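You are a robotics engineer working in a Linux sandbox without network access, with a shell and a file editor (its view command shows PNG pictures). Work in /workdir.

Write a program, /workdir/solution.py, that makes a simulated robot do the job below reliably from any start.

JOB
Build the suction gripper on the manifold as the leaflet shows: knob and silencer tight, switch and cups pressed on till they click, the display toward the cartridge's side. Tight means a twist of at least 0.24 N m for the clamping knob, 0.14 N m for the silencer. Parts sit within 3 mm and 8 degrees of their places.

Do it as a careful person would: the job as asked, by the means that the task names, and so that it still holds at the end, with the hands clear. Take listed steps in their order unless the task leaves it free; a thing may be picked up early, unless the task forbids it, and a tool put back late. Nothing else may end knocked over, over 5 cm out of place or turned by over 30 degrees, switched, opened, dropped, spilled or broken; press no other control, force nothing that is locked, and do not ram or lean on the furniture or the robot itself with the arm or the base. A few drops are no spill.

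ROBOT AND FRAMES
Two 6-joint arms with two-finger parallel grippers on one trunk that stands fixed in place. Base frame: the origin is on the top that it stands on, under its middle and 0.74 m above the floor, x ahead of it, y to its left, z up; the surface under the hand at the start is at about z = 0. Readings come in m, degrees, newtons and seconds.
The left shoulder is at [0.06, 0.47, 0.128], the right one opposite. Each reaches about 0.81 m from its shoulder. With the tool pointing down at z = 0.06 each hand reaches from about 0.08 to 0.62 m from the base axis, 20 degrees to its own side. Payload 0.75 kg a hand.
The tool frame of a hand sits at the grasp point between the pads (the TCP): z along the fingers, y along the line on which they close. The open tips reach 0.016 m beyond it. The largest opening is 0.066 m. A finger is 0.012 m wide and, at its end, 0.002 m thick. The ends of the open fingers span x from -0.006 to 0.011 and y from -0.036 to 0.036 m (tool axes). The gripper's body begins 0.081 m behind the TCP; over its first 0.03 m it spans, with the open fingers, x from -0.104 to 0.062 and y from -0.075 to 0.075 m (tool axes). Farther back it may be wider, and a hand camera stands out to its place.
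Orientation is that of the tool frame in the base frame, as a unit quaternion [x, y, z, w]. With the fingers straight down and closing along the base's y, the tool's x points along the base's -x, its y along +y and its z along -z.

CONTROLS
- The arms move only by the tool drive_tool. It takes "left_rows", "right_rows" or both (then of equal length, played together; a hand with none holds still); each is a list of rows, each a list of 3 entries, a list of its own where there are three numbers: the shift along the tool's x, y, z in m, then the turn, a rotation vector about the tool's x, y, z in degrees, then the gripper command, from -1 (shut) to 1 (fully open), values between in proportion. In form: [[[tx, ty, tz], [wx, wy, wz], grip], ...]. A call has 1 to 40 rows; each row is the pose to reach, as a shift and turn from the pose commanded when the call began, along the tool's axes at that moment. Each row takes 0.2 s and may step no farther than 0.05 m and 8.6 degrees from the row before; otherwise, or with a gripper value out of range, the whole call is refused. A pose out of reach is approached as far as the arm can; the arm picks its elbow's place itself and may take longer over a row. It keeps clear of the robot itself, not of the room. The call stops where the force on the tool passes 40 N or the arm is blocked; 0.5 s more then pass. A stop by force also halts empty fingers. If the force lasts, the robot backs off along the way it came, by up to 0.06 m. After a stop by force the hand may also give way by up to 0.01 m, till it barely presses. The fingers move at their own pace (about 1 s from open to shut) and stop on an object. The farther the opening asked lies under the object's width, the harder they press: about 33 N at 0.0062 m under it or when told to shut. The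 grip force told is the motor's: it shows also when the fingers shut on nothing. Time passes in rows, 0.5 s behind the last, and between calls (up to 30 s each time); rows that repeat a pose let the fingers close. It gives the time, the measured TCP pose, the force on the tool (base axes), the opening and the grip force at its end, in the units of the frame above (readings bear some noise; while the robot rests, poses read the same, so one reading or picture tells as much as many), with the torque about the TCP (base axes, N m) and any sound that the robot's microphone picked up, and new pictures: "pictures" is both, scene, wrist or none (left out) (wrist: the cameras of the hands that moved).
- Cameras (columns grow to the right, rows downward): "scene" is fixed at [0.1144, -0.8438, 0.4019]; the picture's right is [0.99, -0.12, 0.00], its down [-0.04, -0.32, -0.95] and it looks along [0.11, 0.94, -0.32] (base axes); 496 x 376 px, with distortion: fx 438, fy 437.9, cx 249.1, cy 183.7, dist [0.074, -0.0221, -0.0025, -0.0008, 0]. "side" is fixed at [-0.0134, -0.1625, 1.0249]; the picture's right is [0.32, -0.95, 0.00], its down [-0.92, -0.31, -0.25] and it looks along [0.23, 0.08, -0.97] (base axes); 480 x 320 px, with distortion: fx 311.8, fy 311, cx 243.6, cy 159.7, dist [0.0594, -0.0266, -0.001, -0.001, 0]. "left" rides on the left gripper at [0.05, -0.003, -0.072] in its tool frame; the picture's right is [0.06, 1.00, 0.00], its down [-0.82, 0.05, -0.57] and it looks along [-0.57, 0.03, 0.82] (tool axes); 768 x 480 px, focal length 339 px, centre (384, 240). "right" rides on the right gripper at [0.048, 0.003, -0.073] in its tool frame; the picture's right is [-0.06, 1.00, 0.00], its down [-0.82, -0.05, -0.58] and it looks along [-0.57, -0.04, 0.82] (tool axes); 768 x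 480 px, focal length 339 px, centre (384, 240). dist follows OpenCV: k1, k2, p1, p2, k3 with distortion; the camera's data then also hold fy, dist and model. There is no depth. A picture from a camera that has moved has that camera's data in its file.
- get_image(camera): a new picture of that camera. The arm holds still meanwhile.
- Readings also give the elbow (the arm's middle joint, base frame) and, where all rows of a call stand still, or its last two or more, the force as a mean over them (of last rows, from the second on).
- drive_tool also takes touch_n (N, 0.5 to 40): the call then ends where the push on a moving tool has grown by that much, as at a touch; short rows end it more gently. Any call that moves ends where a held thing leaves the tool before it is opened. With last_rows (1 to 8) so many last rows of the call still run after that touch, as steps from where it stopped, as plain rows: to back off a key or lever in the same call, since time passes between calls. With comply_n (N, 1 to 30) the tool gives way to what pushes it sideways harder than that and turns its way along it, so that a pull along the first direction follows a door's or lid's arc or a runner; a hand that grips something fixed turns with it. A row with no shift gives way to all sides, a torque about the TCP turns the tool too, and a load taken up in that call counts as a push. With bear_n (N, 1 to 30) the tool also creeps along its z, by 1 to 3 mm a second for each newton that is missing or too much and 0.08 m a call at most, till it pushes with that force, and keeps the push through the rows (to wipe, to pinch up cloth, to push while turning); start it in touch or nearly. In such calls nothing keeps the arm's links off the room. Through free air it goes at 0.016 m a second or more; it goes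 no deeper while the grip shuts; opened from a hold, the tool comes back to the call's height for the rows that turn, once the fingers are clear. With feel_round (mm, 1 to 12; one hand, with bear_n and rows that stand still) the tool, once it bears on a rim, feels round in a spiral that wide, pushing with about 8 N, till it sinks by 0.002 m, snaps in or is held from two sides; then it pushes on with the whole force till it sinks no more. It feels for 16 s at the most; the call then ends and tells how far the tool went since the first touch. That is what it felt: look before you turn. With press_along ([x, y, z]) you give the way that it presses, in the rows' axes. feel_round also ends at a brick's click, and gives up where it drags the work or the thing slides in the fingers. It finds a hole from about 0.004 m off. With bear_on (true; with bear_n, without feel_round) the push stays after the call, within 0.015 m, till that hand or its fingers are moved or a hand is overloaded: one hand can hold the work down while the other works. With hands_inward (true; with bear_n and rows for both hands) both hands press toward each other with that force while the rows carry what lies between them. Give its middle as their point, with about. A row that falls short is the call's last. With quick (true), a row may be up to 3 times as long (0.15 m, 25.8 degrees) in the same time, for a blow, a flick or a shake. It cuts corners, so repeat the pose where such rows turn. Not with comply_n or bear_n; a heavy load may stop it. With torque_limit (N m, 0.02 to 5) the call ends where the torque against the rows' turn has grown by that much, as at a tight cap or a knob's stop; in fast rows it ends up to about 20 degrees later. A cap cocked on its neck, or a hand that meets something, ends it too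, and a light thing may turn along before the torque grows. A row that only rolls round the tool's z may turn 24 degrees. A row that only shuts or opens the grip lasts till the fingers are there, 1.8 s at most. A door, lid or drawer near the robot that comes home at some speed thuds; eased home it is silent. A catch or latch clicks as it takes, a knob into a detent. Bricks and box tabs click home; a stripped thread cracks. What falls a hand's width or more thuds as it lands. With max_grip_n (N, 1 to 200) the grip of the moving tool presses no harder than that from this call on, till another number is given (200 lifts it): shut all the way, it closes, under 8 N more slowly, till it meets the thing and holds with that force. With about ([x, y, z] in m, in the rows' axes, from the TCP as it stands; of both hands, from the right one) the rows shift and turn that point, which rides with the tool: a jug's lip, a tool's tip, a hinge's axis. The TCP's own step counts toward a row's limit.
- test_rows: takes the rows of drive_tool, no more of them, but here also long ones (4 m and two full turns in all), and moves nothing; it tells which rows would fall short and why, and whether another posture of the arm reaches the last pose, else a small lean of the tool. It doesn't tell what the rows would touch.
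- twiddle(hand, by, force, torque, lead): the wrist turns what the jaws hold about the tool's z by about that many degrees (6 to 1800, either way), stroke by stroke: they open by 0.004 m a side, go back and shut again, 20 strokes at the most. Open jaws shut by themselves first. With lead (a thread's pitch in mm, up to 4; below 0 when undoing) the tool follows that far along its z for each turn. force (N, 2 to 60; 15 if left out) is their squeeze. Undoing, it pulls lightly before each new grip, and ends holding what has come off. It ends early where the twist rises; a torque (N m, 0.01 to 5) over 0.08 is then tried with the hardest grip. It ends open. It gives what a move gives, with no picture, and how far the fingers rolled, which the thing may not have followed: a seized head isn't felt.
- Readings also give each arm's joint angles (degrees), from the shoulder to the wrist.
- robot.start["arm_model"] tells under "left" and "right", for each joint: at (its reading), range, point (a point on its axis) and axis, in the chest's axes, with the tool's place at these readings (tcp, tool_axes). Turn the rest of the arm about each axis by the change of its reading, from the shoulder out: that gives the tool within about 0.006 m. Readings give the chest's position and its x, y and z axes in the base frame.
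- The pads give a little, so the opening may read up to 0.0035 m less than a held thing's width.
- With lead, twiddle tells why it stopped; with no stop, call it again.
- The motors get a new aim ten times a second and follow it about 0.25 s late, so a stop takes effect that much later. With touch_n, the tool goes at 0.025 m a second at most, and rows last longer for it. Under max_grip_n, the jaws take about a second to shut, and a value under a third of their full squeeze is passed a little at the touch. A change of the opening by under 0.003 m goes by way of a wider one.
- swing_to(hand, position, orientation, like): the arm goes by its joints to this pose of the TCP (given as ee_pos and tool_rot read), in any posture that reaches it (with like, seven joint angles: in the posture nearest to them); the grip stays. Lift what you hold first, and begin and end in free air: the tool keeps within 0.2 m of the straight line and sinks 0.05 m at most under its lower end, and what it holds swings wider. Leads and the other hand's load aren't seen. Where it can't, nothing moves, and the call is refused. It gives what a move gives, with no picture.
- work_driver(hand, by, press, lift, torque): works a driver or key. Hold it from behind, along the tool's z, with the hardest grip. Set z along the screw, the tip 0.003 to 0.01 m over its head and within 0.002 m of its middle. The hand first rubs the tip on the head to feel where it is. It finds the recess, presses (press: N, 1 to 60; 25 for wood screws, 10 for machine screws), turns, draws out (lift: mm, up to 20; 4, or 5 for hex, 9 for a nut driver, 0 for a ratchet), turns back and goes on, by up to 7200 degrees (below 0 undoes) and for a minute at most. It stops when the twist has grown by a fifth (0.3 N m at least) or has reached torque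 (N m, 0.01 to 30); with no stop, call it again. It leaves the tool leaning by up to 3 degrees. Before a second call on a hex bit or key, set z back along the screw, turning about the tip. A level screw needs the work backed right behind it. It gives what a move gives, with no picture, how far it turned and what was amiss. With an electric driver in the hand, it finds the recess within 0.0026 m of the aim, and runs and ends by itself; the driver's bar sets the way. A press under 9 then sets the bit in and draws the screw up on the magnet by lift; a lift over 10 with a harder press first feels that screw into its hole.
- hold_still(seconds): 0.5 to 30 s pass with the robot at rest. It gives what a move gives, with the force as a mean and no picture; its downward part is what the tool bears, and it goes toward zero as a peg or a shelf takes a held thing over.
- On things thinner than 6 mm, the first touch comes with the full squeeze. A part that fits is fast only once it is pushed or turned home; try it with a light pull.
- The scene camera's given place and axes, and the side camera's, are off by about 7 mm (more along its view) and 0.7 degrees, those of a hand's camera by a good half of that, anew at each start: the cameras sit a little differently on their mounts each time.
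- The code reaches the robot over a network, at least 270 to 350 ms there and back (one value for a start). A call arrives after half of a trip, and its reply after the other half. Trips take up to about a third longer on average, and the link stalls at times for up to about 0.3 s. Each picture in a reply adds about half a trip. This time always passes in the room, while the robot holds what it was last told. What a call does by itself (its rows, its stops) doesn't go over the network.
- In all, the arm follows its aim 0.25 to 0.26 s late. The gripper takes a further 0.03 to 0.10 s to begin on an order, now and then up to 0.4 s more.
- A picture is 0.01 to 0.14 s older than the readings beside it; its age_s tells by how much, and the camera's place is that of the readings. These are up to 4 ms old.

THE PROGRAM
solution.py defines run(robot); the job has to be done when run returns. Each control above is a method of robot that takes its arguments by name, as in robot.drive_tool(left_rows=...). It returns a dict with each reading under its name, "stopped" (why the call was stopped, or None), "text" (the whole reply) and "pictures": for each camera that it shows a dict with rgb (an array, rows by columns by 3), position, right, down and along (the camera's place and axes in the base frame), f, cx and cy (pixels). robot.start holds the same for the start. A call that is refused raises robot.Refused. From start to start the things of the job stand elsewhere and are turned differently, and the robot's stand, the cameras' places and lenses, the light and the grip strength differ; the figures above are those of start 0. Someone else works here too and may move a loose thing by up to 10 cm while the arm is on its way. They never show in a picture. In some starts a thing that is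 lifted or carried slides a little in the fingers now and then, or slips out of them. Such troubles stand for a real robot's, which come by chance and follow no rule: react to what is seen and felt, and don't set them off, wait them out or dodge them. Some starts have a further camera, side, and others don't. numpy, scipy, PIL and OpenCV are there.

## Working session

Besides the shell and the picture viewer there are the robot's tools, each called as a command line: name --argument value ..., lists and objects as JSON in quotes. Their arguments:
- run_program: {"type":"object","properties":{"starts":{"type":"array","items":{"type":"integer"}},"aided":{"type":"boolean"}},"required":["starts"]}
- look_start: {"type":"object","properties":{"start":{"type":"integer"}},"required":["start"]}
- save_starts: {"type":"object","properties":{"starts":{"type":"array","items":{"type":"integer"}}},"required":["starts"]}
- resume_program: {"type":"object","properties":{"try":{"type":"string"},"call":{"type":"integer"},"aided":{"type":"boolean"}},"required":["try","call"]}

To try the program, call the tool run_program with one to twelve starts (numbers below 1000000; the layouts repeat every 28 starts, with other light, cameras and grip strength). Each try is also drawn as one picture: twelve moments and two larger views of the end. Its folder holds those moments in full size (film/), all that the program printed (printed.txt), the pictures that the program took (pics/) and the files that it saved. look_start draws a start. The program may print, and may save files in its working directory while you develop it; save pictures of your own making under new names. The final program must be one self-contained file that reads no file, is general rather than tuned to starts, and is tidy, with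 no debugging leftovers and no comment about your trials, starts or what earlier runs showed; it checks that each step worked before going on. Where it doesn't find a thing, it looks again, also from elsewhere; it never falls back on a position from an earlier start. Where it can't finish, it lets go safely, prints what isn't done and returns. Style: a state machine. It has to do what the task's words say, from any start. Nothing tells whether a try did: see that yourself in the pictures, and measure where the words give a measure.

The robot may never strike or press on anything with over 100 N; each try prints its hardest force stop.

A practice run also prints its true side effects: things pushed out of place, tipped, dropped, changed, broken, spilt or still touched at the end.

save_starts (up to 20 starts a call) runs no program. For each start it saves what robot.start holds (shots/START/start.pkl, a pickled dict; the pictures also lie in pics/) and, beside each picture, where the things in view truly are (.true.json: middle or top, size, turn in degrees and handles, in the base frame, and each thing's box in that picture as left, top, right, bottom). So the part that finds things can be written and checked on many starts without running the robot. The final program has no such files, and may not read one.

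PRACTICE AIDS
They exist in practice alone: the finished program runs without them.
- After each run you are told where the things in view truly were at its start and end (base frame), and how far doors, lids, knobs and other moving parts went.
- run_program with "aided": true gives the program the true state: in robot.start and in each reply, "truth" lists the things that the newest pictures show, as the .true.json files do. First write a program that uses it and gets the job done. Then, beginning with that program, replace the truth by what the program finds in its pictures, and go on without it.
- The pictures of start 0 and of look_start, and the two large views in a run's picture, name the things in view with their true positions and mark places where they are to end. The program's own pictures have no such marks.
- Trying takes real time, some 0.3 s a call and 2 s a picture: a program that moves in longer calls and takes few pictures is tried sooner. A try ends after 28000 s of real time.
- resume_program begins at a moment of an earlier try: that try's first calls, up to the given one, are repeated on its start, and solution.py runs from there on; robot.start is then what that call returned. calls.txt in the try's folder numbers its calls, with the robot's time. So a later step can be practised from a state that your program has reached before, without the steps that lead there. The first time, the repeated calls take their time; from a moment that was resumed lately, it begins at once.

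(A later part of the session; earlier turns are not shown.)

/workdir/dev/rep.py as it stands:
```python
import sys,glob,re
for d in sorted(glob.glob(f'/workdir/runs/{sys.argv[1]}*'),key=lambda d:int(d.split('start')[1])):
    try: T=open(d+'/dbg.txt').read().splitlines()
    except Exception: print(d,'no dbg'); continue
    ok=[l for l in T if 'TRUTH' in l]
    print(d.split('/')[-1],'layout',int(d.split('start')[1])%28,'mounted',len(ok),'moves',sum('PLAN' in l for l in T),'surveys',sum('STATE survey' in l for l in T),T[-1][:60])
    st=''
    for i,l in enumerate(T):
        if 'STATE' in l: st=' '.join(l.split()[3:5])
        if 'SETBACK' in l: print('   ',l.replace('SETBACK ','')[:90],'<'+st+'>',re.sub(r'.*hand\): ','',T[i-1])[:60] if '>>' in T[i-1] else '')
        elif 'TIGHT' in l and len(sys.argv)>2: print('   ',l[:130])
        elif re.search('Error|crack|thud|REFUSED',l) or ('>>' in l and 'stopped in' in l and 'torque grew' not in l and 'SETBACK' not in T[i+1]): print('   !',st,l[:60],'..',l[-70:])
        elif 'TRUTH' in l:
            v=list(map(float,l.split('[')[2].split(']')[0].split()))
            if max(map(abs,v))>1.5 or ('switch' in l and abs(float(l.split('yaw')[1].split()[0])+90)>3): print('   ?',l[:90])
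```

run_program --starts '[68,69,70,71,72,73,74,75,76,77,78,79]' --aided true

```text
start 68: the program ran to its end; ended at 1324 s after 710 calls; force stops 0; side effects: none; picture: runs/017_start68/film.png
truly, at the start (base frame, m): ejector cartridge middle [0.386, 0.273, 0.01], turned -163.0 degrees; cross plate middle [0.412, 0.202, 0.006], turned 60.0 degrees; spring plunger middle [0.435, -0.033, 0.025], turned 156.0 degrees; spring plunger middle [0.165, 0.08, 0.025], turned -149.0 degrees; spring plunger middle [0.279, 0.008, 0.025], turned -102.0 degrees; spring plunger middle [0.242, -0.138, 0.025], turned 143.0 degrees; clamping knob middle [0.159, 0.015, 0.014], turned 154.0 degrees; silencer middle [0.195, 0.374, 0.033], turned 155.0 degrees; vacuum switch middle [0.255, 0.073, 0.022], turned 147.0 degrees; suction cup middle [0.311, -0.1, 0.013], turned -49.0 degrees; suction cup middle [0.438, -0.121, 0.013], turned -172.0 degrees; suction cup middle [0.072, -0.182, 0.013], turned 51.0 degrees; suction cup middle [0.357, -0.421, 0.013], turned 7.0 degrees; plunger holder middle [0.34, -0.24, 0.008], turned -90.0 degrees; fittings holder middle [0.24, 0.235, 0.012], turned -90.0 degrees; leaflet middle [0.643, 0.058, 0.133], turned -89.0 degrees
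truly, at the end (base frame, m): ejector cartridge middle [0.36, 0.0, 0.039], turned 90.0 degrees; cross plate middle [0.38, 0.0, 0.064], turned 45.0 degrees; spring plunger middle [0.428, -0.048, 0.082], turned -176.0 degrees; spring plunger middle [0.332, 0.049, 0.082], turned -120.0 degrees; spring plunger middle [0.428, 0.048, 0.082], turned -85.0 degrees; spring plunger middle [0.332, -0.048, 0.082], turned 112.0 degrees; clamping knob middle [0.38, 0.0, 0.084], turned 123.0 degrees; silencer middle [0.38, -0.053, 0.083], turned 94.0 degrees; vacuum switch middle [0.38, 0.053, 0.071], turned -90.0 degrees; suction cup middle [0.332, 0.049, 0.112], turned -48.0 degrees; suction cup middle [0.332, -0.048, 0.112], turned 157.0 degrees; suction cup middle [0.428, 0.048, 0.112], turned 94.0 degrees; suction cup middle [0.428, -0.048, 0.112], turned 36.0 degrees; plunger holder middle [0.34, -0.24, 0.008], turned -90.0 degrees; fittings holder middle [0.24, 0.235, 0.012], turned -90.0 degrees
Setback: the switch did not find its way in.

start 69: the program ran to its end; ended at 1466 s after 839 calls; force stops 0; side effects: none; picture: runs/017_start69/film.png
truly, at the start (base frame, m): ejector cartridge middle [0.254, -0.137, 0.01], turned 178.0 degrees; cross plate middle [0.494, 0.17, 0.006], turned 95.0 degrees; spring plunger middle [0.204, -0.066, 0.025], turned -51.0 degrees; spring plunger middle [0.222, 0.042, 0.025], turned -168.0 degrees; spring plunger middle [0.178, -0.219, 0.025], turned -109.0 degrees; spring plunger middle [0.504, -0.075, 0.025], turned 112.0 degrees; clamping knob middle [0.345, -0.016, 0.014], turned 176.0 degrees; silencer middle [0.283, 0.032, 0.033], turned 13.0 degrees; vacuum switch middle [0.196, -0.005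, 0.022], turned -158.0 degrees; suction cup middle [0.329, -0.157, 0.013], turned -179.0 degrees; suction cup middle [0.1, -0.312, 0.013], turned 116.0 degrees; suction cup middle [0.296, -0.407, 0.013], turned 6.0 degrees; suction cup middle [0.495, -0.27, 0.013], turned -59.0 degrees; plunger holder middle [0.39, -0.24, 0.008], turned -90.0 degrees; fittings holder middle [0.29, 0.235, 0.012], turned -90.0 degrees; leaflet middle [0.71, -0.023, 0.133], turned -92.0 degrees
truly, at the end (base frame, m): ejector cartridge middle [0.41, 0.0, 0.039], turned -90.0 degrees; cross plate middle [0.43, 0.0, 0.064], turned 47.0 degrees; spring plunger middle [0.476, 0.05, 0.082], turned -3.0 degrees; spring plunger middle [0.48, -0.046, 0.082], turned 135.0 degrees; spring plunger middle [0.38, 0.046, 0.082], turned -107.0 degrees; spring plunger middle [0.384, -0.05, 0.082], turned 25.0 degrees; clamping knob middle [0.43, 0.0, 0.084], turned 76.0 degrees; silencer middle [0.43, -0.053, 0.083], turned -17.0 degrees; vacuum switch middle [0.43, 0.053, 0.071], turned -90.0 degrees; suction cup middle [0.38, 0.046, 0.112], turned -162.0 degrees; suction cup middle [0.384, -0.05, 0.112], turned 75.0 degrees; suction cup middle [0.48, -0.046, 0.112], turned 39.0 degrees; suction cup middle [0.476, 0.05, 0.112], turned -56.0 degrees; plunger holder middle [0.39, -0.24, 0.008], turned -90.0 degrees; fittings holder middle [0.29, 0.235, 0.012], turned -90.0 degrees
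Setback: the left arm stopped short.

start 70: the program ran to its end; ended at 1202 s after 637 calls; force stops 0; side effects: none; picture: runs/017_start70/film.png
truly, at the start (base frame, m): ejector cartridge middle [0.319, 0.305, 0.01], turned 177.0 degrees; cross plate middle [0.417, 0.342, 0.006], turned 113.0 degrees; spring plunger middle [0.254, -0.256, 0.025], turned 17.0 degrees; spring plunger middle [0.265, -0.144, 0.025], turned -69.0 degrees; spring plunger middle [0.417, -0.172, 0.025], turned 19.0 degrees; spring plunger middle [0.21, -0.078, 0.025], turned -179.0 degrees; clamping knob middle [0.181, 0.044, 0.014], turned -23.0 degrees; silencer middle [0.283, 0.152, 0.033], turned 52.0 degrees; vacuum switch middle [0.276, 0.06, 0.022], turned 44.0 degrees; suction cup middle [0.45, 0.003, 0.013], turned 73.0 degrees; suction cup middle [0.148, -0.159, 0.013], turned 91.0 degrees; suction cup middle [0.507, -0.076, 0.013], turned 117.0 degrees; suction cup middle [0.21, -0.169, 0.013], turned 115.0 degrees; plunger holder middle [0.34, -0.09, 0.008], turned -90.0 degrees; fittings holder middle [0.24, 0.385, 0.012], turned -90.0 degrees; leaflet middle [0.655, 0.118, 0.133], turned -92.0 degrees
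truly, at the end (base frame, m): ejector cartridge middle [0.36, 0.15, 0.039], turned 90.0 degrees; cross plate middle [0.38, 0.15, 0.064], turned 44.0 degrees; spring plunger middle [0.332, 0.102, 0.082], turned 14.0 degrees; spring plunger middle [0.428, 0.101, 0.082], turned -127.0 degrees; spring plunger middle [0.333, 0.199, 0.082], turned 69.0 degrees; spring plunger middle [0.429, 0.198, 0.082], turned -132.0 degrees; clamping knob middle [0.38, 0.15, 0.084], turned -9.0 degrees; silencer middle [0.38, 0.097, 0.083], turned 37.0 degrees; vacuum switch middle [0.38, 0.203, 0.071], turned -90.0 degrees; suction cup middle [0.429, 0.198, 0.112], turned 117.0 degrees; suction cup middle [0.428, 0.101, 0.112], turned 135.0 degrees; suction cup middle [0.332, 0.102, 0.112], turned 117.0 degrees; suction cup middle [0.333, 0.199, 0.112], turned 144.0 degrees; fittings holder middle [0.24, 0.385, 0.012], turned -90.0 degrees; plunger holder middle [0.34, -0.09, 0.008], turned -90.0 degrees

start 71: the program ran to its end; ended at 1554 s after 817 calls; force stops 0; side effects: none; picture: runs/017_start71/film.png
truly, at the start (base frame, m): ejector cartridge middle [0.484, 0.219, 0.01], turned -116.0 degrees; cross plate middle [0.422, 0.385, 0.006], turned 179.0 degrees; spring plunger middle [0.381, 0.278, 0.025], turned -151.0 degrees; spring plunger middle [0.134, -0.203, 0.025], turned 27.0 degrees; spring plunger middle [0.241, -0.137, 0.025], turned 33.0 degrees; spring plunger middle [0.247, 0.074, 0.025], turned -171.0 degrees; clamping knob middle [0.447, 0.028, 0.014], turned -89.0 degrees; silencer middle [0.256, 0.204, 0.033], turned 64.0 degrees; vacuum switch middle [0.33, 0.034, 0.022], turned 165.0 degrees; suction cup middle [0.425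, -0.173, 0.013], turned 34.0 degrees; suction cup middle [0.127, 0.161, 0.013], turned -52.0 degrees; suction cup middle [0.336, -0.229, 0.013], turned -22.0 degrees; suction cup middle [0.1, -0.025, 0.013], turned -176.0 degrees; plunger holder middle [0.34, -0.09, 0.008], turned -90.0 degrees; leaflet middle [0.648, 0.166, 0.133], turned -92.0 degrees; fittings holder middle [0.24, 0.385, 0.012], turned -90.0 degrees
truly, at the end (base frame, m): ejector cartridge middle [0.36, 0.15, 0.039], turned -90.0 degrees; cross plate middle [0.38, 0.15, 0.064], turned 135.0 degrees; spring plunger middle [0.429, 0.102, 0.082], turned -137.0 degrees; spring plunger middle [0.332, 0.102, 0.082], turned -17.0 degrees; spring plunger middle [0.332, 0.198, 0.082], turned 61.0 degrees; spring plunger middle [0.428, 0.198, 0.082], turned -141.0 degrees; clamping knob middle [0.38, 0.15, 0.084], turned -126.0 degrees; silencer middle [0.38, 0.097, 0.083], turned 66.0 degrees; vacuum switch middle [0.38, 0.203, 0.071], turned -91.0 degrees; suction cup middle [0.332, 0.198, 0.112], turned 31.0 degrees; suction cup middle [0.428, 0.198, 0.112], turned -22.0 degrees; suction cup middle [0.332, 0.102, 0.112], turned -35.0 degrees; suction cup middle [0.429, 0.102, 0.112], turned -22.0 degrees; fittings holder middle [0.24, 0.385, 0.012], turned -90.0 degrees; leaflet middle [0.648, 0.166, 0.133], turned -92.0 degrees; plunger holder middle [0.34, -0.09, 0.008], turned -90.0 degrees
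Setback: the cup did not find its way in.
Setback: the cup did not find its way in.
Setback: the cup did not find its way in.
Setback: the cup did not find its way in.
Setback: the cup did not find its way in.
Setback: the cup did not find its way in.

start 72: the program ran to its end; ended at 864 s after 376 calls; force stops 0; side effects: none; picture: runs/017_start72/film.png
truly, at the start (base frame, m): ejector cartridge middle [0.244, 0.251, 0.01], turned -144.0 degrees; cross plate middle [0.45, 0.185, 0.006], turned 87.0 degrees; spring plunger middle [0.267, -0.391, 0.025], turned 90.0 degrees; spring plunger middle [0.153, -0.125, 0.025], turned -48.0 degrees; spring plunger middle [0.538, 0.001, 0.025], turned -159.0 degrees; spring plunger middle [0.223, -0.148, 0.025], turned -75.0 degrees; clamping knob middle [0.168, -0.241, 0.014], turned 74.0 degrees; silencer middle [0.204, -0.004, 0.033], turned 137.0 degrees; vacuum switch middle [0.249, -0.062, 0.022], turned -109.0 degrees; suction cup middle [0.517, -0.151, 0.013], turned 104.0 degrees; suction cup middle [0.225, -0.347, 0.013], turned 102.0 degrees; suction cup middle [0.381, -0.493, 0.013], turned 84.0 degrees; suction cup middle [0.302, -0.2, 0.013], turned 102.0 degrees; fittings holder middle [0.29, 0.135, 0.012], turned -90.0 degrees; plunger holder middle [0.39, -0.34, 0.008], turned -90.0 degrees; leaflet middle [0.682, -0.11, 0.133], turned -93.0 degrees
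truly, at the end (base frame, m): ejector cartridge middle [0.244, 0.251, 0.01], turned -144.0 degrees; cross plate middle [0.45, 0.185, 0.006], turned 87.0 degrees; spring plunger middle [0.267, -0.391, 0.025], turned 90.0 degrees; spring plunger middle [0.153, -0.125, 0.025], turned -48.0 degrees; spring plunger middle [0.538, 0.001, 0.025], turned -159.0 degrees; spring plunger middle [0.223, -0.148, 0.025], turned -75.0 degrees; clamping knob middle [0.168, -0.241, 0.014], turned 74.0 degrees; silencer middle [0.204, -0.004, 0.033], turned 137.0 degrees; vacuum switch middle [0.249, -0.062, 0.022], turned -109.0 degrees; suction cup middle [0.191, 0.072, 0.013], turned 179.0 degrees; suction cup middle [0.225, -0.347, 0.013], turned 102.0 degrees; suction cup middle [0.381, -0.493, 0.013], turned 84.0 degrees; suction cup middle [0.302, -0.2, 0.013], turned 102.0 degrees; plunger holder middle [0.39, -0.34, 0.008], turned -90.0 degrees; fittings holder middle [0.29, 0.135, 0.012], turned -90.0 degrees
Setback: the cartridge is not where it was.
Setback: the cartridge is not where it was.
Setback: the cartridge is not where it was.
Setback: the cartridge is not where it was.
Setback: the cartridge is not where it was.
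Setback: the cartridge is not where it was.
Setback: the cartridge is not where it was.
Not done: cartridge 1 of 1 is not mounted.
Not done: cross plate 1 of 1 is not mounted.
Not done: knob 1 of 1 is not mounted.
Not done: silencer 1 of 1 is not mounted.
Not done: switch 1 of 1 is not mounted.
Not done: plunger 1 of 4 is not mounted.
Not done: plunger 2 of 4 is not mounted.
Not done: plunger 3 of 4 is not mounted.
Not done: plunger 4 of 4 is not mounted.
Not done: cup 1 of 4 is not mounted.
Not done: cup 2 of 4 is not mounted.
Not done: cup 3 of 4 is not mounted.
Not done: cup 4 of 4 is not mounted.

start 73: the program ran to its end; ended at 1270 s after 640 calls; force stops 0; side effects: none; picture: runs/017_start73/film.png
truly, at the start (base frame, m): ejector cartridge middle [0.395, 0.213, 0.022], turned -117.0 degrees; cross plate middle [0.421, 0.214, 0.006], turned 92.0 degrees; spring plunger middle [0.399, -0.126, 0.025], turned 115.0 degrees; spring plunger middle [0.48, 0.088, 0.025], turned -5.0 degrees; spring plunger middle [0.261, -0.013, 0.025], turned 171.0 degrees; spring plunger middle [0.233, -0.322, 0.025], turned 101.0 degrees; clamping knob middle [0.411, -0.391, 0.014], turned 41.0 degrees; silencer middle [0.309, 0.075, 0.033], turned 166.0 degrees; vacuum switch middle [0.246, 0.123, 0.022], turned 170.0 degrees; suction cup middle [0.482, -0.097, 0.013], turned -17.0 degrees; suction cup middle [0.217, -0.095, 0.013], turned 176.0 degrees; suction cup middle [0.113, 0.0, 0.013], turned -160.0 degrees; suction cup middle [0.228, -0.25, 0.013], turned 78.0 degrees; plunger holder middle [0.34, -0.24, 0.008], turned -90.0 degrees; fittings holder middle [0.24, 0.235, 0.012], turned -90.0 degrees; leaflet middle [0.643, -0.004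, 0.133], turned -94.0 degrees
truly, at the end (base frame, m): ejector cartridge middle [0.36, 0.0, 0.039], turned -90.0 degrees; cross plate middle [0.38, 0.001, 0.064], turned 45.0 degrees; spring plunger middle [0.428, -0.048, 0.082], turned 101.0 degrees; spring plunger middle [0.332, 0.049, 0.082], turned -4.0 degrees; spring plunger middle [0.428, 0.049, 0.082], turned -110.0 degrees; spring plunger middle [0.332, -0.048, 0.082], turned 87.0 degrees; clamping knob middle [0.38, 0.0, 0.084], turned 73.0 degrees; silencer middle [0.38, -0.053, 0.083], turned 122.0 degrees; vacuum switch middle [0.38, 0.053, 0.071], turned -90.0 degrees; suction cup middle [0.332, 0.049, 0.112], turned -46.0 degrees; suction cup middle [0.428, 0.049, 0.112], turned -152.0 degrees; suction cup middle [0.332, -0.048, 0.112], turned -57.0 degrees; suction cup middle [0.428, -0.048, 0.112], turned 78.0 degrees; plunger holder middle [0.34, -0.24, 0.008], turned -90.0 degrees; fittings holder middle [0.24, 0.235, 0.012], turned -90.0 degrees

start 74: the program ran to its end; ended at 1241 s after 638 calls; force stops 0; side effects: none; picture: runs/017_start74/film.png
truly, at the start (base frame, m): ejector cartridge middle [0.339, 0.352, 0.015], turned -103.0 degrees; cross plate middle [0.382, 0.402, 0.006], turned 91.0 degrees; spring plunger middle [0.259, -0.065, 0.025], turned -109.0 degrees; spring plunger middle [0.461, 0.014, 0.025], turned -24.0 degrees; spring plunger middle [0.397, -0.102, 0.025], turned -8.0 degrees; spring plunger middle [0.332, 0.043, 0.025], turned 167.0 degrees; clamping knob middle [0.454, 0.15, 0.014], turned -102.0 degrees; silencer middle [0.126, 0.227, 0.033], turned -144.0 degrees; vacuum switch middle [0.403, 0.249, 0.022], turned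 159.0 degrees; suction cup middle [0.23, 0.261, 0.013], turned 140.0 degrees; suction cup middle [0.127, -0.116, 0.013], turned -145.0 degrees; suction cup middle [0.223, -0.305, 0.013], turned 130.0 degrees; suction cup middle [0.222, -0.015, 0.013], turned 5.0 degrees; fittings holder middle [0.24, 0.385, 0.012], turned -90.0 degrees; leaflet middle [0.608, 0.228, 0.133], turned -95.0 degrees; plunger holder middle [0.34, -0.09, 0.008], turned -90.0 degrees
truly, at the end (base frame, m): ejector cartridge middle [0.36, 0.15, 0.039], turned -90.0 degrees; cross plate middle [0.38, 0.15, 0.064], turned 45.0 degrees; spring plunger middle [0.428, 0.197, 0.082], turned -65.0 degrees; spring plunger middle [0.332, 0.198, 0.082], turned -83.0 degrees; spring plunger middle [0.332, 0.102, 0.082], turned -9.0 degrees; spring plunger middle [0.428, 0.101, 0.082], turned 106.0 degrees; clamping knob middle [0.38, 0.15, 0.084], turned 18.0 degrees; silencer middle [0.38, 0.097, 0.083], turned -145.0 degrees; vacuum switch middle [0.38, 0.203, 0.071], turned -89.0 degrees; suction cup middle [0.428, 0.101, 0.112], turned 154.0 degrees; suction cup middle [0.428, 0.197, 0.112], turned -85.0 degrees; suction cup middle [0.332, 0.102, 0.112], turned 98.0 degrees; suction cup middle [0.332, 0.198, 0.112], turned 32.0 degrees; fittings holder middle [0.24, 0.385, 0.012], turned -90.0 degrees; leaflet middle [0.608, 0.228, 0.133], turned -95.0 degrees; plunger holder middle [0.34, -0.09, 0.008], turned -90.0 degrees
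Setback: the cross plate is not where it was.

start 75: the program ran to its end; ended at 568 s after 307 calls; force stops 4, the hardest at 41 N; side effects: none; picture: runs/017_start75/film.png
truly, at the start (base frame, m): ejector cartridge middle [0.217, 0.275, 0.024], turned -53.0 degrees; cross plate middle [0.4, 0.257, 0.006], turned -74.0 degrees; spring plunger middle [0.449, -0.341, 0.025], turned -180.0 degrees; spring plunger middle [0.286, -0.03, 0.025], turned 138.0 degrees; spring plunger middle [0.412, -0.273, 0.008], turned -89.0 degrees; spring plunger middle [0.524, 0.047, 0.008], turned 34.0 degrees; clamping knob middle [0.344, -0.049, 0.014], turned 157.0 degrees; silencer middle [0.467, 0.12, 0.012], turned 104.0 degrees; vacuum switch middle [0.28, 0.42, 0.022], turned 137.0 degrees; suction cup middle [0.449, -0.013, 0.013], turned 104.0 degrees; suction cup middle [0.27, 0.058, 0.013], turned 129.0 degrees; suction cup middle [0.252, -0.194, 0.013], turned -168.0 degrees; suction cup middle [0.2, -0.257, 0.013], turned 155.0 degrees; plunger holder middle [0.355, -0.197, 0.008], turned -95.0 degrees; fittings holder middle [0.231, 0.285, 0.012], turned -89.0 degrees; leaflet middle [0.639, 0.12, 0.133], turned -89.0 degrees
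truly, at the end (base frame, m): ejector cartridge middle [0.243, 0.245, 0.024], turned -67.0 degrees; cross plate middle [0.4, 0.257, 0.006], turned -74.0 degrees; spring plunger middle [0.449, -0.341, 0.025], turned -180.0 degrees; spring plunger middle [0.286, -0.03, 0.025], turned 138.0 degrees; spring plunger middle [0.412, -0.273, 0.008], turned -89.0 degrees; spring plunger middle [0.524, 0.047, 0.008], turned 34.0 degrees; clamping knob middle [0.344, -0.049, 0.014], turned 157.0 degrees; silencer middle [0.111, -0.086, 0.013], turned 30.0 degrees; vacuum switch middle [0.28, 0.42, 0.022], turned 137.0 degrees; suction cup middle [0.174, 0.086, 0.013], turned 179.0 degrees; suction cup middle [0.221, -0.039, 0.013], turned 114.0 degrees; suction cup middle [0.252, -0.194, 0.013], turned -168.0 degrees; suction cup middle [0.2, -0.257, 0.013], turned 155.0 degrees; fittings holder middle [0.259, 0.24, 0.012], turned -104.0 degrees; plunger holder middle [0.355, -0.197, 0.008], turned -95.0 degrees
Setback: the fingers did not close well on the cartridge.
Setback: the fingers did not close well on the cartridge.
Setback: the fingers did not close well on the cartridge.
Setback: the fingers did not close well on the cartridge.
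Setback: the fingers did not close well on the cartridge.
Setback: the fingers did not close well on the cartridge.
Setback: the fingers did not close well on the cartridge.
Not done: cartridge 1 of 1 is not mounted.
Not done: cross plate 1 of 1 is not mounted.
Not done: knob 1 of 1 is not mounted.
Not done: silencer 1 of 1 is not mounted.
Not done: switch 1 of 1 is not mounted.
Not done: plunger 1 of 4 is not mounted.
Not done: plunger 2 of 4 is not mounted.
Not done: plunger 3 of 4 is not mounted.
Not done: plunger 4 of 4 is not mounted.
Not done: cup 1 of 4 is not mounted.
Not done: cup 2 of 4 is not mounted.
Not done: cup 3 of 4 is not mounted.
Not done: cup 4 of 4 is not mounted.

start 76: the program ran to its end; ended at 1558 s after 867 calls; force stops 0; side effects: none; picture: runs/017_start76/film.png
truly, at the start (base frame, m): ejector cartridge middle [0.191, 0.32, 0.01], turned 170.0 degrees; cross plate middle [0.416, 0.292, 0.006], turned 166.0 degrees; spring plunger middle [0.503, -0.131, 0.025], turned 160.0 degrees; spring plunger middle [0.446, -0.201, 0.025], turned 96.0 degrees; spring plunger middle [0.316, 0.026, 0.025], turned -93.0 degrees; spring plunger middle [0.36, -0.4, 0.025], turned 141.0 degrees; clamping knob middle [0.272, -0.239, 0.014], turned 173.0 degrees; silencer middle [0.304, -0.091, 0.033], turned 70.0 degrees; vacuum switch middle [0.409, 0.159, 0.022], turned -164.0 degrees; suction cup middle [0.299, -0.018, 0.013], turned 3.0 degrees; suction cup middle [0.371, -0.112, 0.013], turned -104.0 degrees; suction cup middle [0.224, -0.385, 0.013], turned -24.0 degrees; suction cup middle [0.606, -0.219, 0.013], turned -77.0 degrees; plunger holder middle [0.39, -0.24, 0.008], turned -90.0 degrees; fittings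 holder middle [0.253, 0.236, 0.012], turned -89.0 degrees; leaflet middle [0.669, 0.046, 0.133], turned -93.0 degrees
truly, at the end (base frame, m): ejector cartridge middle [0.41, 0.0, 0.039], turned -90.0 degrees; cross plate middle [0.43, 0.0, 0.064], turned 136.0 degrees; spring plunger middle [0.381, 0.047, 0.082], turned -169.0 degrees; spring plunger middle [0.383, -0.049, 0.082], turned 98.0 degrees; spring plunger middle [0.477, 0.049, 0.082], turned -62.0 degrees; spring plunger middle [0.479, -0.047, 0.082], turned 142.0 degrees; clamping knob middle [0.43, 0.0, 0.084], turned 143.0 degrees; silencer middle [0.43, -0.053, 0.083], turned 54.0 degrees; vacuum switch middle [0.43, 0.053, 0.071], turned -90.0 degrees; suction cup middle [0.477, 0.049, 0.112], turned 33.0 degrees; suction cup middle [0.479, -0.047, 0.112], turned -148.0 degrees; suction cup middle [0.381, 0.047, 0.112], turned 9.0 degrees; suction cup middle [0.383, -0.049, 0.112], turned -72.0 degrees; plunger holder middle [0.39, -0.24, 0.008], turned -90.0 degrees; fittings holder middle [0.253, 0.236, 0.012], turned -89.0 degrees
Setback: the left arm stopped short.
Setback: the left arm stopped short.
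Setback: the cup is not where it was.

start 77: the program ran to its end; ended at 1294 s after 679 calls; force stops 0; side effects: none; picture: runs/017_start77/film.png
truly, at the start (base frame, m): ejector cartridge middle [0.421, 0.279, 0.01], turned 120.0 degrees; cross plate middle [0.5, 0.343, 0.006], turned 8.0 degrees; spring plunger middle [0.368, 0.189, 0.025], turned 88.0 degrees; spring plunger middle [0.278, -0.262, 0.025], turned 85.0 degrees; spring plunger middle [0.488, 0.126, 0.025], turned -42.0 degrees; spring plunger middle [0.343, 0.12, 0.025], turned -55.0 degrees; clamping knob middle [0.26, 0.202, 0.014], turned 72.0 degrees; silencer middle [0.379, -0.016, 0.033], turned -22.0 degrees; vacuum switch middle [0.204, 0.181, 0.022], turned 49.0 degrees; suction cup middle [0.52, 0.005, 0.013], turned -153.0 degrees; suction cup middle [0.271, 0.075, 0.013], turned 119.0 degrees; suction cup middle [0.144, 0.003, 0.013], turned -110.0 degrees; suction cup middle [0.146, -0.124, 0.013], turned 31.0 degrees; plunger holder middle [0.39, -0.14, 0.008], turned -90.0 degrees; fittings holder middle [0.29, 0.335, 0.012], turned -90.0 degrees; leaflet middle [0.697, 0.01, 0.133], turned -85.0 degrees
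truly, at the end (base frame, m): ejector cartridge middle [0.409, 0.1, 0.039], turned -90.0 degrees; cross plate middle [0.43, 0.1, 0.064], turned -46.0 degrees; spring plunger middle [0.479, 0.147, 0.082], turned 101.0 degrees; spring plunger middle [0.382, 0.053, 0.082], turned 70.0 degrees; spring plunger middle [0.478, 0.051, 0.082], turned -39.0 degrees; spring plunger middle [0.383, 0.149, 0.082], turned -39.0 degrees; clamping knob middle [0.43, 0.1, 0.084], turned 11.0 degrees; silencer middle [0.43, 0.047, 0.083], turned -19.0 degrees; vacuum switch middle [0.43, 0.153, 0.071], turned -90.0 degrees; suction cup middle [0.382, 0.053, 0.112], turned 161.0 degrees; suction cup middle [0.479, 0.147, 0.112], turned 148.0 degrees; suction cup middle [0.383, 0.149, 0.112], turned -66.0 degrees; suction cup middle [0.478, 0.051, 0.112], turned 75.0 degrees; fittings holder middle [0.29, 0.335, 0.012], turned -90.0 degrees; plunger holder middle [0.39, -0.14, 0.008], turned -90.0 degrees

start 78: the program ran to its end; ended at 813 s after 402 calls; force stops 0; side effects: none; picture: runs/017_start78/film.png
truly, at the start (base frame, m): ejector cartridge middle [0.326, -0.014, 0.01], turned -64.0 degrees; cross plate middle [0.346, 0.455, 0.006], turned 86.0 degrees; spring plunger middle [0.318, -0.259, 0.025], turned -172.0 degrees; spring plunger middle [0.096, -0.354, 0.025], turned 49.0 degrees; spring plunger middle [0.391, 0.101, 0.025], turned -114.0 degrees; spring plunger middle [0.403, 0.003, 0.025], turned -21.0 degrees; clamping knob middle [0.397, 0.219, 0.014], turned 134.0 degrees; silencer middle [0.31, 0.293, 0.033], turned 155.0 degrees; vacuum switch middle [0.189, 0.474, 0.022], turned -152.0 degrees; suction cup middle [0.094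, 0.176, 0.013], turned 150.0 degrees; suction cup middle [0.228, -0.069, 0.013], turned -138.0 degrees; suction cup middle [0.177, 0.166, 0.013], turned 24.0 degrees; suction cup middle [0.104, -0.098, 0.013], turned -37.0 degrees; leaflet middle [0.578, 0.033, 0.133], turned -80.0 degrees; fittings holder middle [0.19, 0.335, 0.012], turned -90.0 degrees; plunger holder middle [0.29, -0.14, 0.008], turned -90.0 degrees
truly, at the end (base frame, m): ejector cartridge middle [0.31, 0.1, 0.039], turned -90.0 degrees; cross plate middle [0.33, 0.1, 0.064], turned 45.0 degrees; spring plunger middle [0.318, -0.259, 0.025], turned -172.0 degrees; spring plunger middle [0.096, -0.354, 0.025], turned 49.0 degrees; spring plunger middle [0.12, 0.091, 0.025], turned 171.0 degrees; spring plunger middle [0.403, 0.003, 0.025], turned -21.0 degrees; clamping knob middle [0.33, 0.1, 0.084], turned 135.0 degrees; silencer middle [0.33, 0.047, 0.083], turned 125.0 degrees; vacuum switch middle [0.189, 0.474, 0.022], turned -152.0 degrees; suction cup middle [0.094, 0.176, 0.013], turned 150.0 degrees; suction cup middle [0.228, -0.069, 0.013], turned -138.0 degrees; suction cup middle [0.177, 0.166, 0.013], turned 24.0 degrees; suction cup middle [0.104, -0.098, 0.013], turned -37.0 degrees; fittings holder middle [0.19, 0.335, 0.012], turned -90.0 degrees; plunger holder middle [0.288, -0.144, 0.008], turned -91.0 degrees
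Setback: the left arm stopped short.
Setback: the left arm stopped short.
Setback: the left arm stopped short.
Setback: the left arm stopped short.
Setback: the left arm stopped short.
Setback: the left arm stopped short.
Setback: the left arm stopped short.
Not done: switch 1 of 1 is not mounted.
Not done: plunger 1 of 4 is not mounted.
Not done: plunger 2 of 4 is not mounted.
Not done: plunger 3 of 4 is not mounted.
Not done: plunger 4 of 4 is not mounted.
Not done: cup 1 of 4 is not mounted.
Not done: cup 2 of 4 is not mounted.
Not done: cup 3 of 4 is not mounted.
Not done: cup 4 of 4 is not mounted.

start 79: the program ran to its end; ended at 1299 s after 672 calls; force stops 0; side effects: none; picture: runs/017_start79/film.png
truly, at the start (base frame, m): ejector cartridge middle [0.261, 0.229, 0.01], turned -20.0 degrees; cross plate middle [0.299, 0.367, 0.006], turned 92.0 degrees; spring plunger middle [0.172, -0.304, 0.025], turned 89.0 degrees; spring plunger middle [0.269, -0.058, 0.025], turned -28.0 degrees; spring plunger middle [0.116, -0.021, 0.025], turned -65.0 degrees; spring plunger middle [0.327, -0.219, 0.025], turned -165.0 degrees; clamping knob middle [0.187, 0.014, 0.014], turned 102.0 degrees; silencer middle [-0.037, 0.203, 0.033], turned -56.0 degrees; vacuum switch middle [0.158, 0.074, 0.022], turned -143.0 degrees; suction cup middle [0.154, -0.25, 0.013], turned -149.0 degrees; suction cup middle [0.077, -0.153, 0.013], turned -30.0 degrees; suction cup middle [0.384, -0.145, 0.013], turned -125.0 degrees; suction cup middle [0.166, -0.181, 0.013], turned -154.0 degrees; plunger holder middle [0.24, -0.19, 0.008], turned -90.0 degrees; leaflet middle [0.544, 0.15, 0.133], turned -95.0 degrees; fittings holder middle [0.14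, 0.285, 0.012], turned -90.0 degrees
truly, at the end (base frame, m): ejector cartridge middle [0.26, 0.05, 0.039], turned -90.0 degrees; cross plate middle [0.28, 0.05, 0.064], turned 45.0 degrees; spring plunger middle [0.329, 0.002, 0.082], turned 59.0 degrees; spring plunger middle [0.232, 0.098, 0.082], turned -10.0 degrees; spring plunger middle [0.232, 0.002, 0.082], turned -19.0 degrees; spring plunger middle [0.328, 0.099, 0.082], turned -120.0 degrees; clamping knob middle [0.28, 0.05, 0.084], turned 119.0 degrees; silencer middle [0.28, -0.003, 0.083], turned -42.0 degrees; vacuum switch middle [0.28, 0.103, 0.071], turned -90.0 degrees; suction cup middle [0.232, 0.098, 0.112], turned -146.0 degrees; suction cup middle [0.328, 0.099, 0.112], turned 0.0 degrees; suction cup middle [0.232, 0.002, 0.112], turned -125.0 degrees; suction cup middle [0.329, 0.002, 0.112], turned 176.0 degrees; fittings holder middle [0.14, 0.285, 0.012], turned -90.0 degrees; plunger holder middle [0.24, -0.19, 0.008], turned -90.0 degrees; leaflet middle [0.544, 0.15, 0.133], turned -95.0 degrees
```

```bash
cd /workdir/dev; cp -r ../src ../snap/src017; python3 rep.py 017
```

```text
017_start68 layout 12 mounted 13 moves 16 surveys 1 [710 1324s] real 1524.14 cpu 85.33
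    [445 883s] the switch did not find its way in <insert switch> 
017_start69 layout 13 mounted 12 moves 15 surveys 1 [839 1466s] real 1780.73 cpu 79.53
    [474 831s] the left arm stopped short <release knob> the arm was blocked (hand on something outside); the command
017_start70 layout 14 mounted 13 moves 14 surveys 1 [637 1202s] real 1385.11 cpu 72.18
017_start71 layout 15 mounted 13 moves 16 surveys 1 [817 1554s] real 1866.23 cpu 83.09
    [592 1168s] the cup did not find its way in <insert cup> 
    [616 1206s] the cup did not find its way in <insert cup> 
    [651 1258s] the cup did not find its way in <insert cup> 
    [687 1326s] the cup did not find its way in <insert cup> 
    [707 1360s] the cup did not find its way in <insert cup> 
    [725 1393s] the cup did not find its way in <insert cup> 
017_start72 layout 16 mounted 0 moves 8 surveys 4 [376 864s] real 913.31 cpu 86.57
    [122 282s] the cartridge is not where it was <reach cartridge> 
    [137 318s] the cartridge is not where it was <reach cartridge> 
    [203 468s] the cartridge is not where it was <reach cartridge> 
    [218 504s] the cartridge is not where it was <reach cartridge> 
    [284 652s] the cartridge is not where it was <reach cartridge> 
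    [299 688s] the cartridge is not where it was <reach cartridge> 
    [365 837s] the cartridge is not where it was <reach cartridge> 
017_start73 layout 17 mounted 13 moves 15 surveys 1 [640 1269s] real 1459.7 cpu 82.5
017_start74 layout 18 mounted 13 moves 15 surveys 1 [638 1241s] real 1449.23 cpu 85.06
    [158 347s] the cross plate is not where it was <reach cross> 
017_start75 layout 19 mounted 0 moves 10 surveys 1 [307 568s] real 649.57 cpu 63.93
   ! grasp cartridge [177 378s]    >> drive_tool stopped in row 1 (left hand): th .. s are from after the stop); the commanded pose is now the measured one
    [177 378s] the fingers did not close well on the cartridge <grasp cartridge> 
    [194 403s] the fingers did not close well on the cartridge <grasp cartridge> 
   ! grasp cartridge [211 429s]    >> drive_tool stopped in row 1 (left hand): th .. s are from after the stop); the commanded pose is now the measured one
    [211 429s] the fingers did not close well on the cartridge <grasp cartridge> 
   ! grasp cartridge [234 462s]    >> drive_tool stopped in row 1 (left hand): th .. s are from after the stop); the commanded pose is now the measured one
    [234 462s] the fingers did not close well on the cartridge <grasp cartridge> 
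    [259 496s] the fingers did not close well on the cartridge <grasp cartridge> 
    [280 525s] the fingers did not close well on the cartridge <grasp cartridge> 
   ! grasp cartridge [301 556s]    >> drive_tool stopped in row 1 (left hand): th .. s are from after the stop); the commanded pose is now the measured one
    [301 556s] the fingers did not close well on the cartridge <grasp cartridge> 
017_start76 layout 20 mounted 13 moves 18 surveys 1 [867 1558s] real 1775.27 cpu 84.33
    [139 323s] the left arm stopped short <reach cartridge> [139 323s]    >> drive_tool left hand out of reach, approach
    [148 339s] the left arm stopped short <reach cartridge> [148 339s]    >> drive_tool left hand out of reach, approach
    [777 1402s] the cup is not where it was <reach cup> 
017_start77 layout 21 mounted 13 moves 16 surveys 1 [679 1293s] real 1483.34 cpu 78.32
017_start78 layout 22 mounted 4 moves 12 surveys 1 [402 813s] real 917.79 cpu 55.49
    [343 722s] the left arm stopped short <reach switch> [343 722s]    >> drive_tool left hand out of reach, approach
    [352 736s] the left arm stopped short <reach switch> [352 736s]    >> drive_tool left hand out of reach, approach
    [361 749s] the left arm stopped short <reach switch> [361 749s]    >> drive_tool left hand out of reach, approach
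    [370 763s] the left arm stopped short <reach switch> [370 763s]    >> drive_tool left hand out of reach, approach
    [379 777s] the left arm stopped short <reach switch> [379 777s]    >> drive_tool left hand out of reach, approach
    [388 791s] the left arm stopped short <reach switch> [388 791s]    >> drive_tool left hand out of reach, approach
    [397 804s] the left arm stopped short <reach switch> [397 804s]    >> drive_tool left hand out of reach, approach
017_start79 layout 23 mounted 13 moves 15 surveys 1 [672 1298s] real 1501.37 cpu 80.0
```

```bash
cd /workdir && wc -l src/* && ls runs | tail -20
```

```text
   14 src/p0_head.py
   73 src/p1_geom.py
  233 src/p2_shapes.py
  123 src/p3_kin.py
  381 src/p4_view.py
  206 src/p5_arm.py
  241 src/p6_scene.py
  192 src/p7_plan.py
  438 src/p8_job.py
 1901 total
015_start61
015_start62
015_start63
015_start64
015_start65
015_start66
015_start67
016_start56
017_start68
017_start69
017_start70
017_start71
017_start72
017_start73
017_start74
017_start75
017_start76
017_start77
017_start78
017_start79
```

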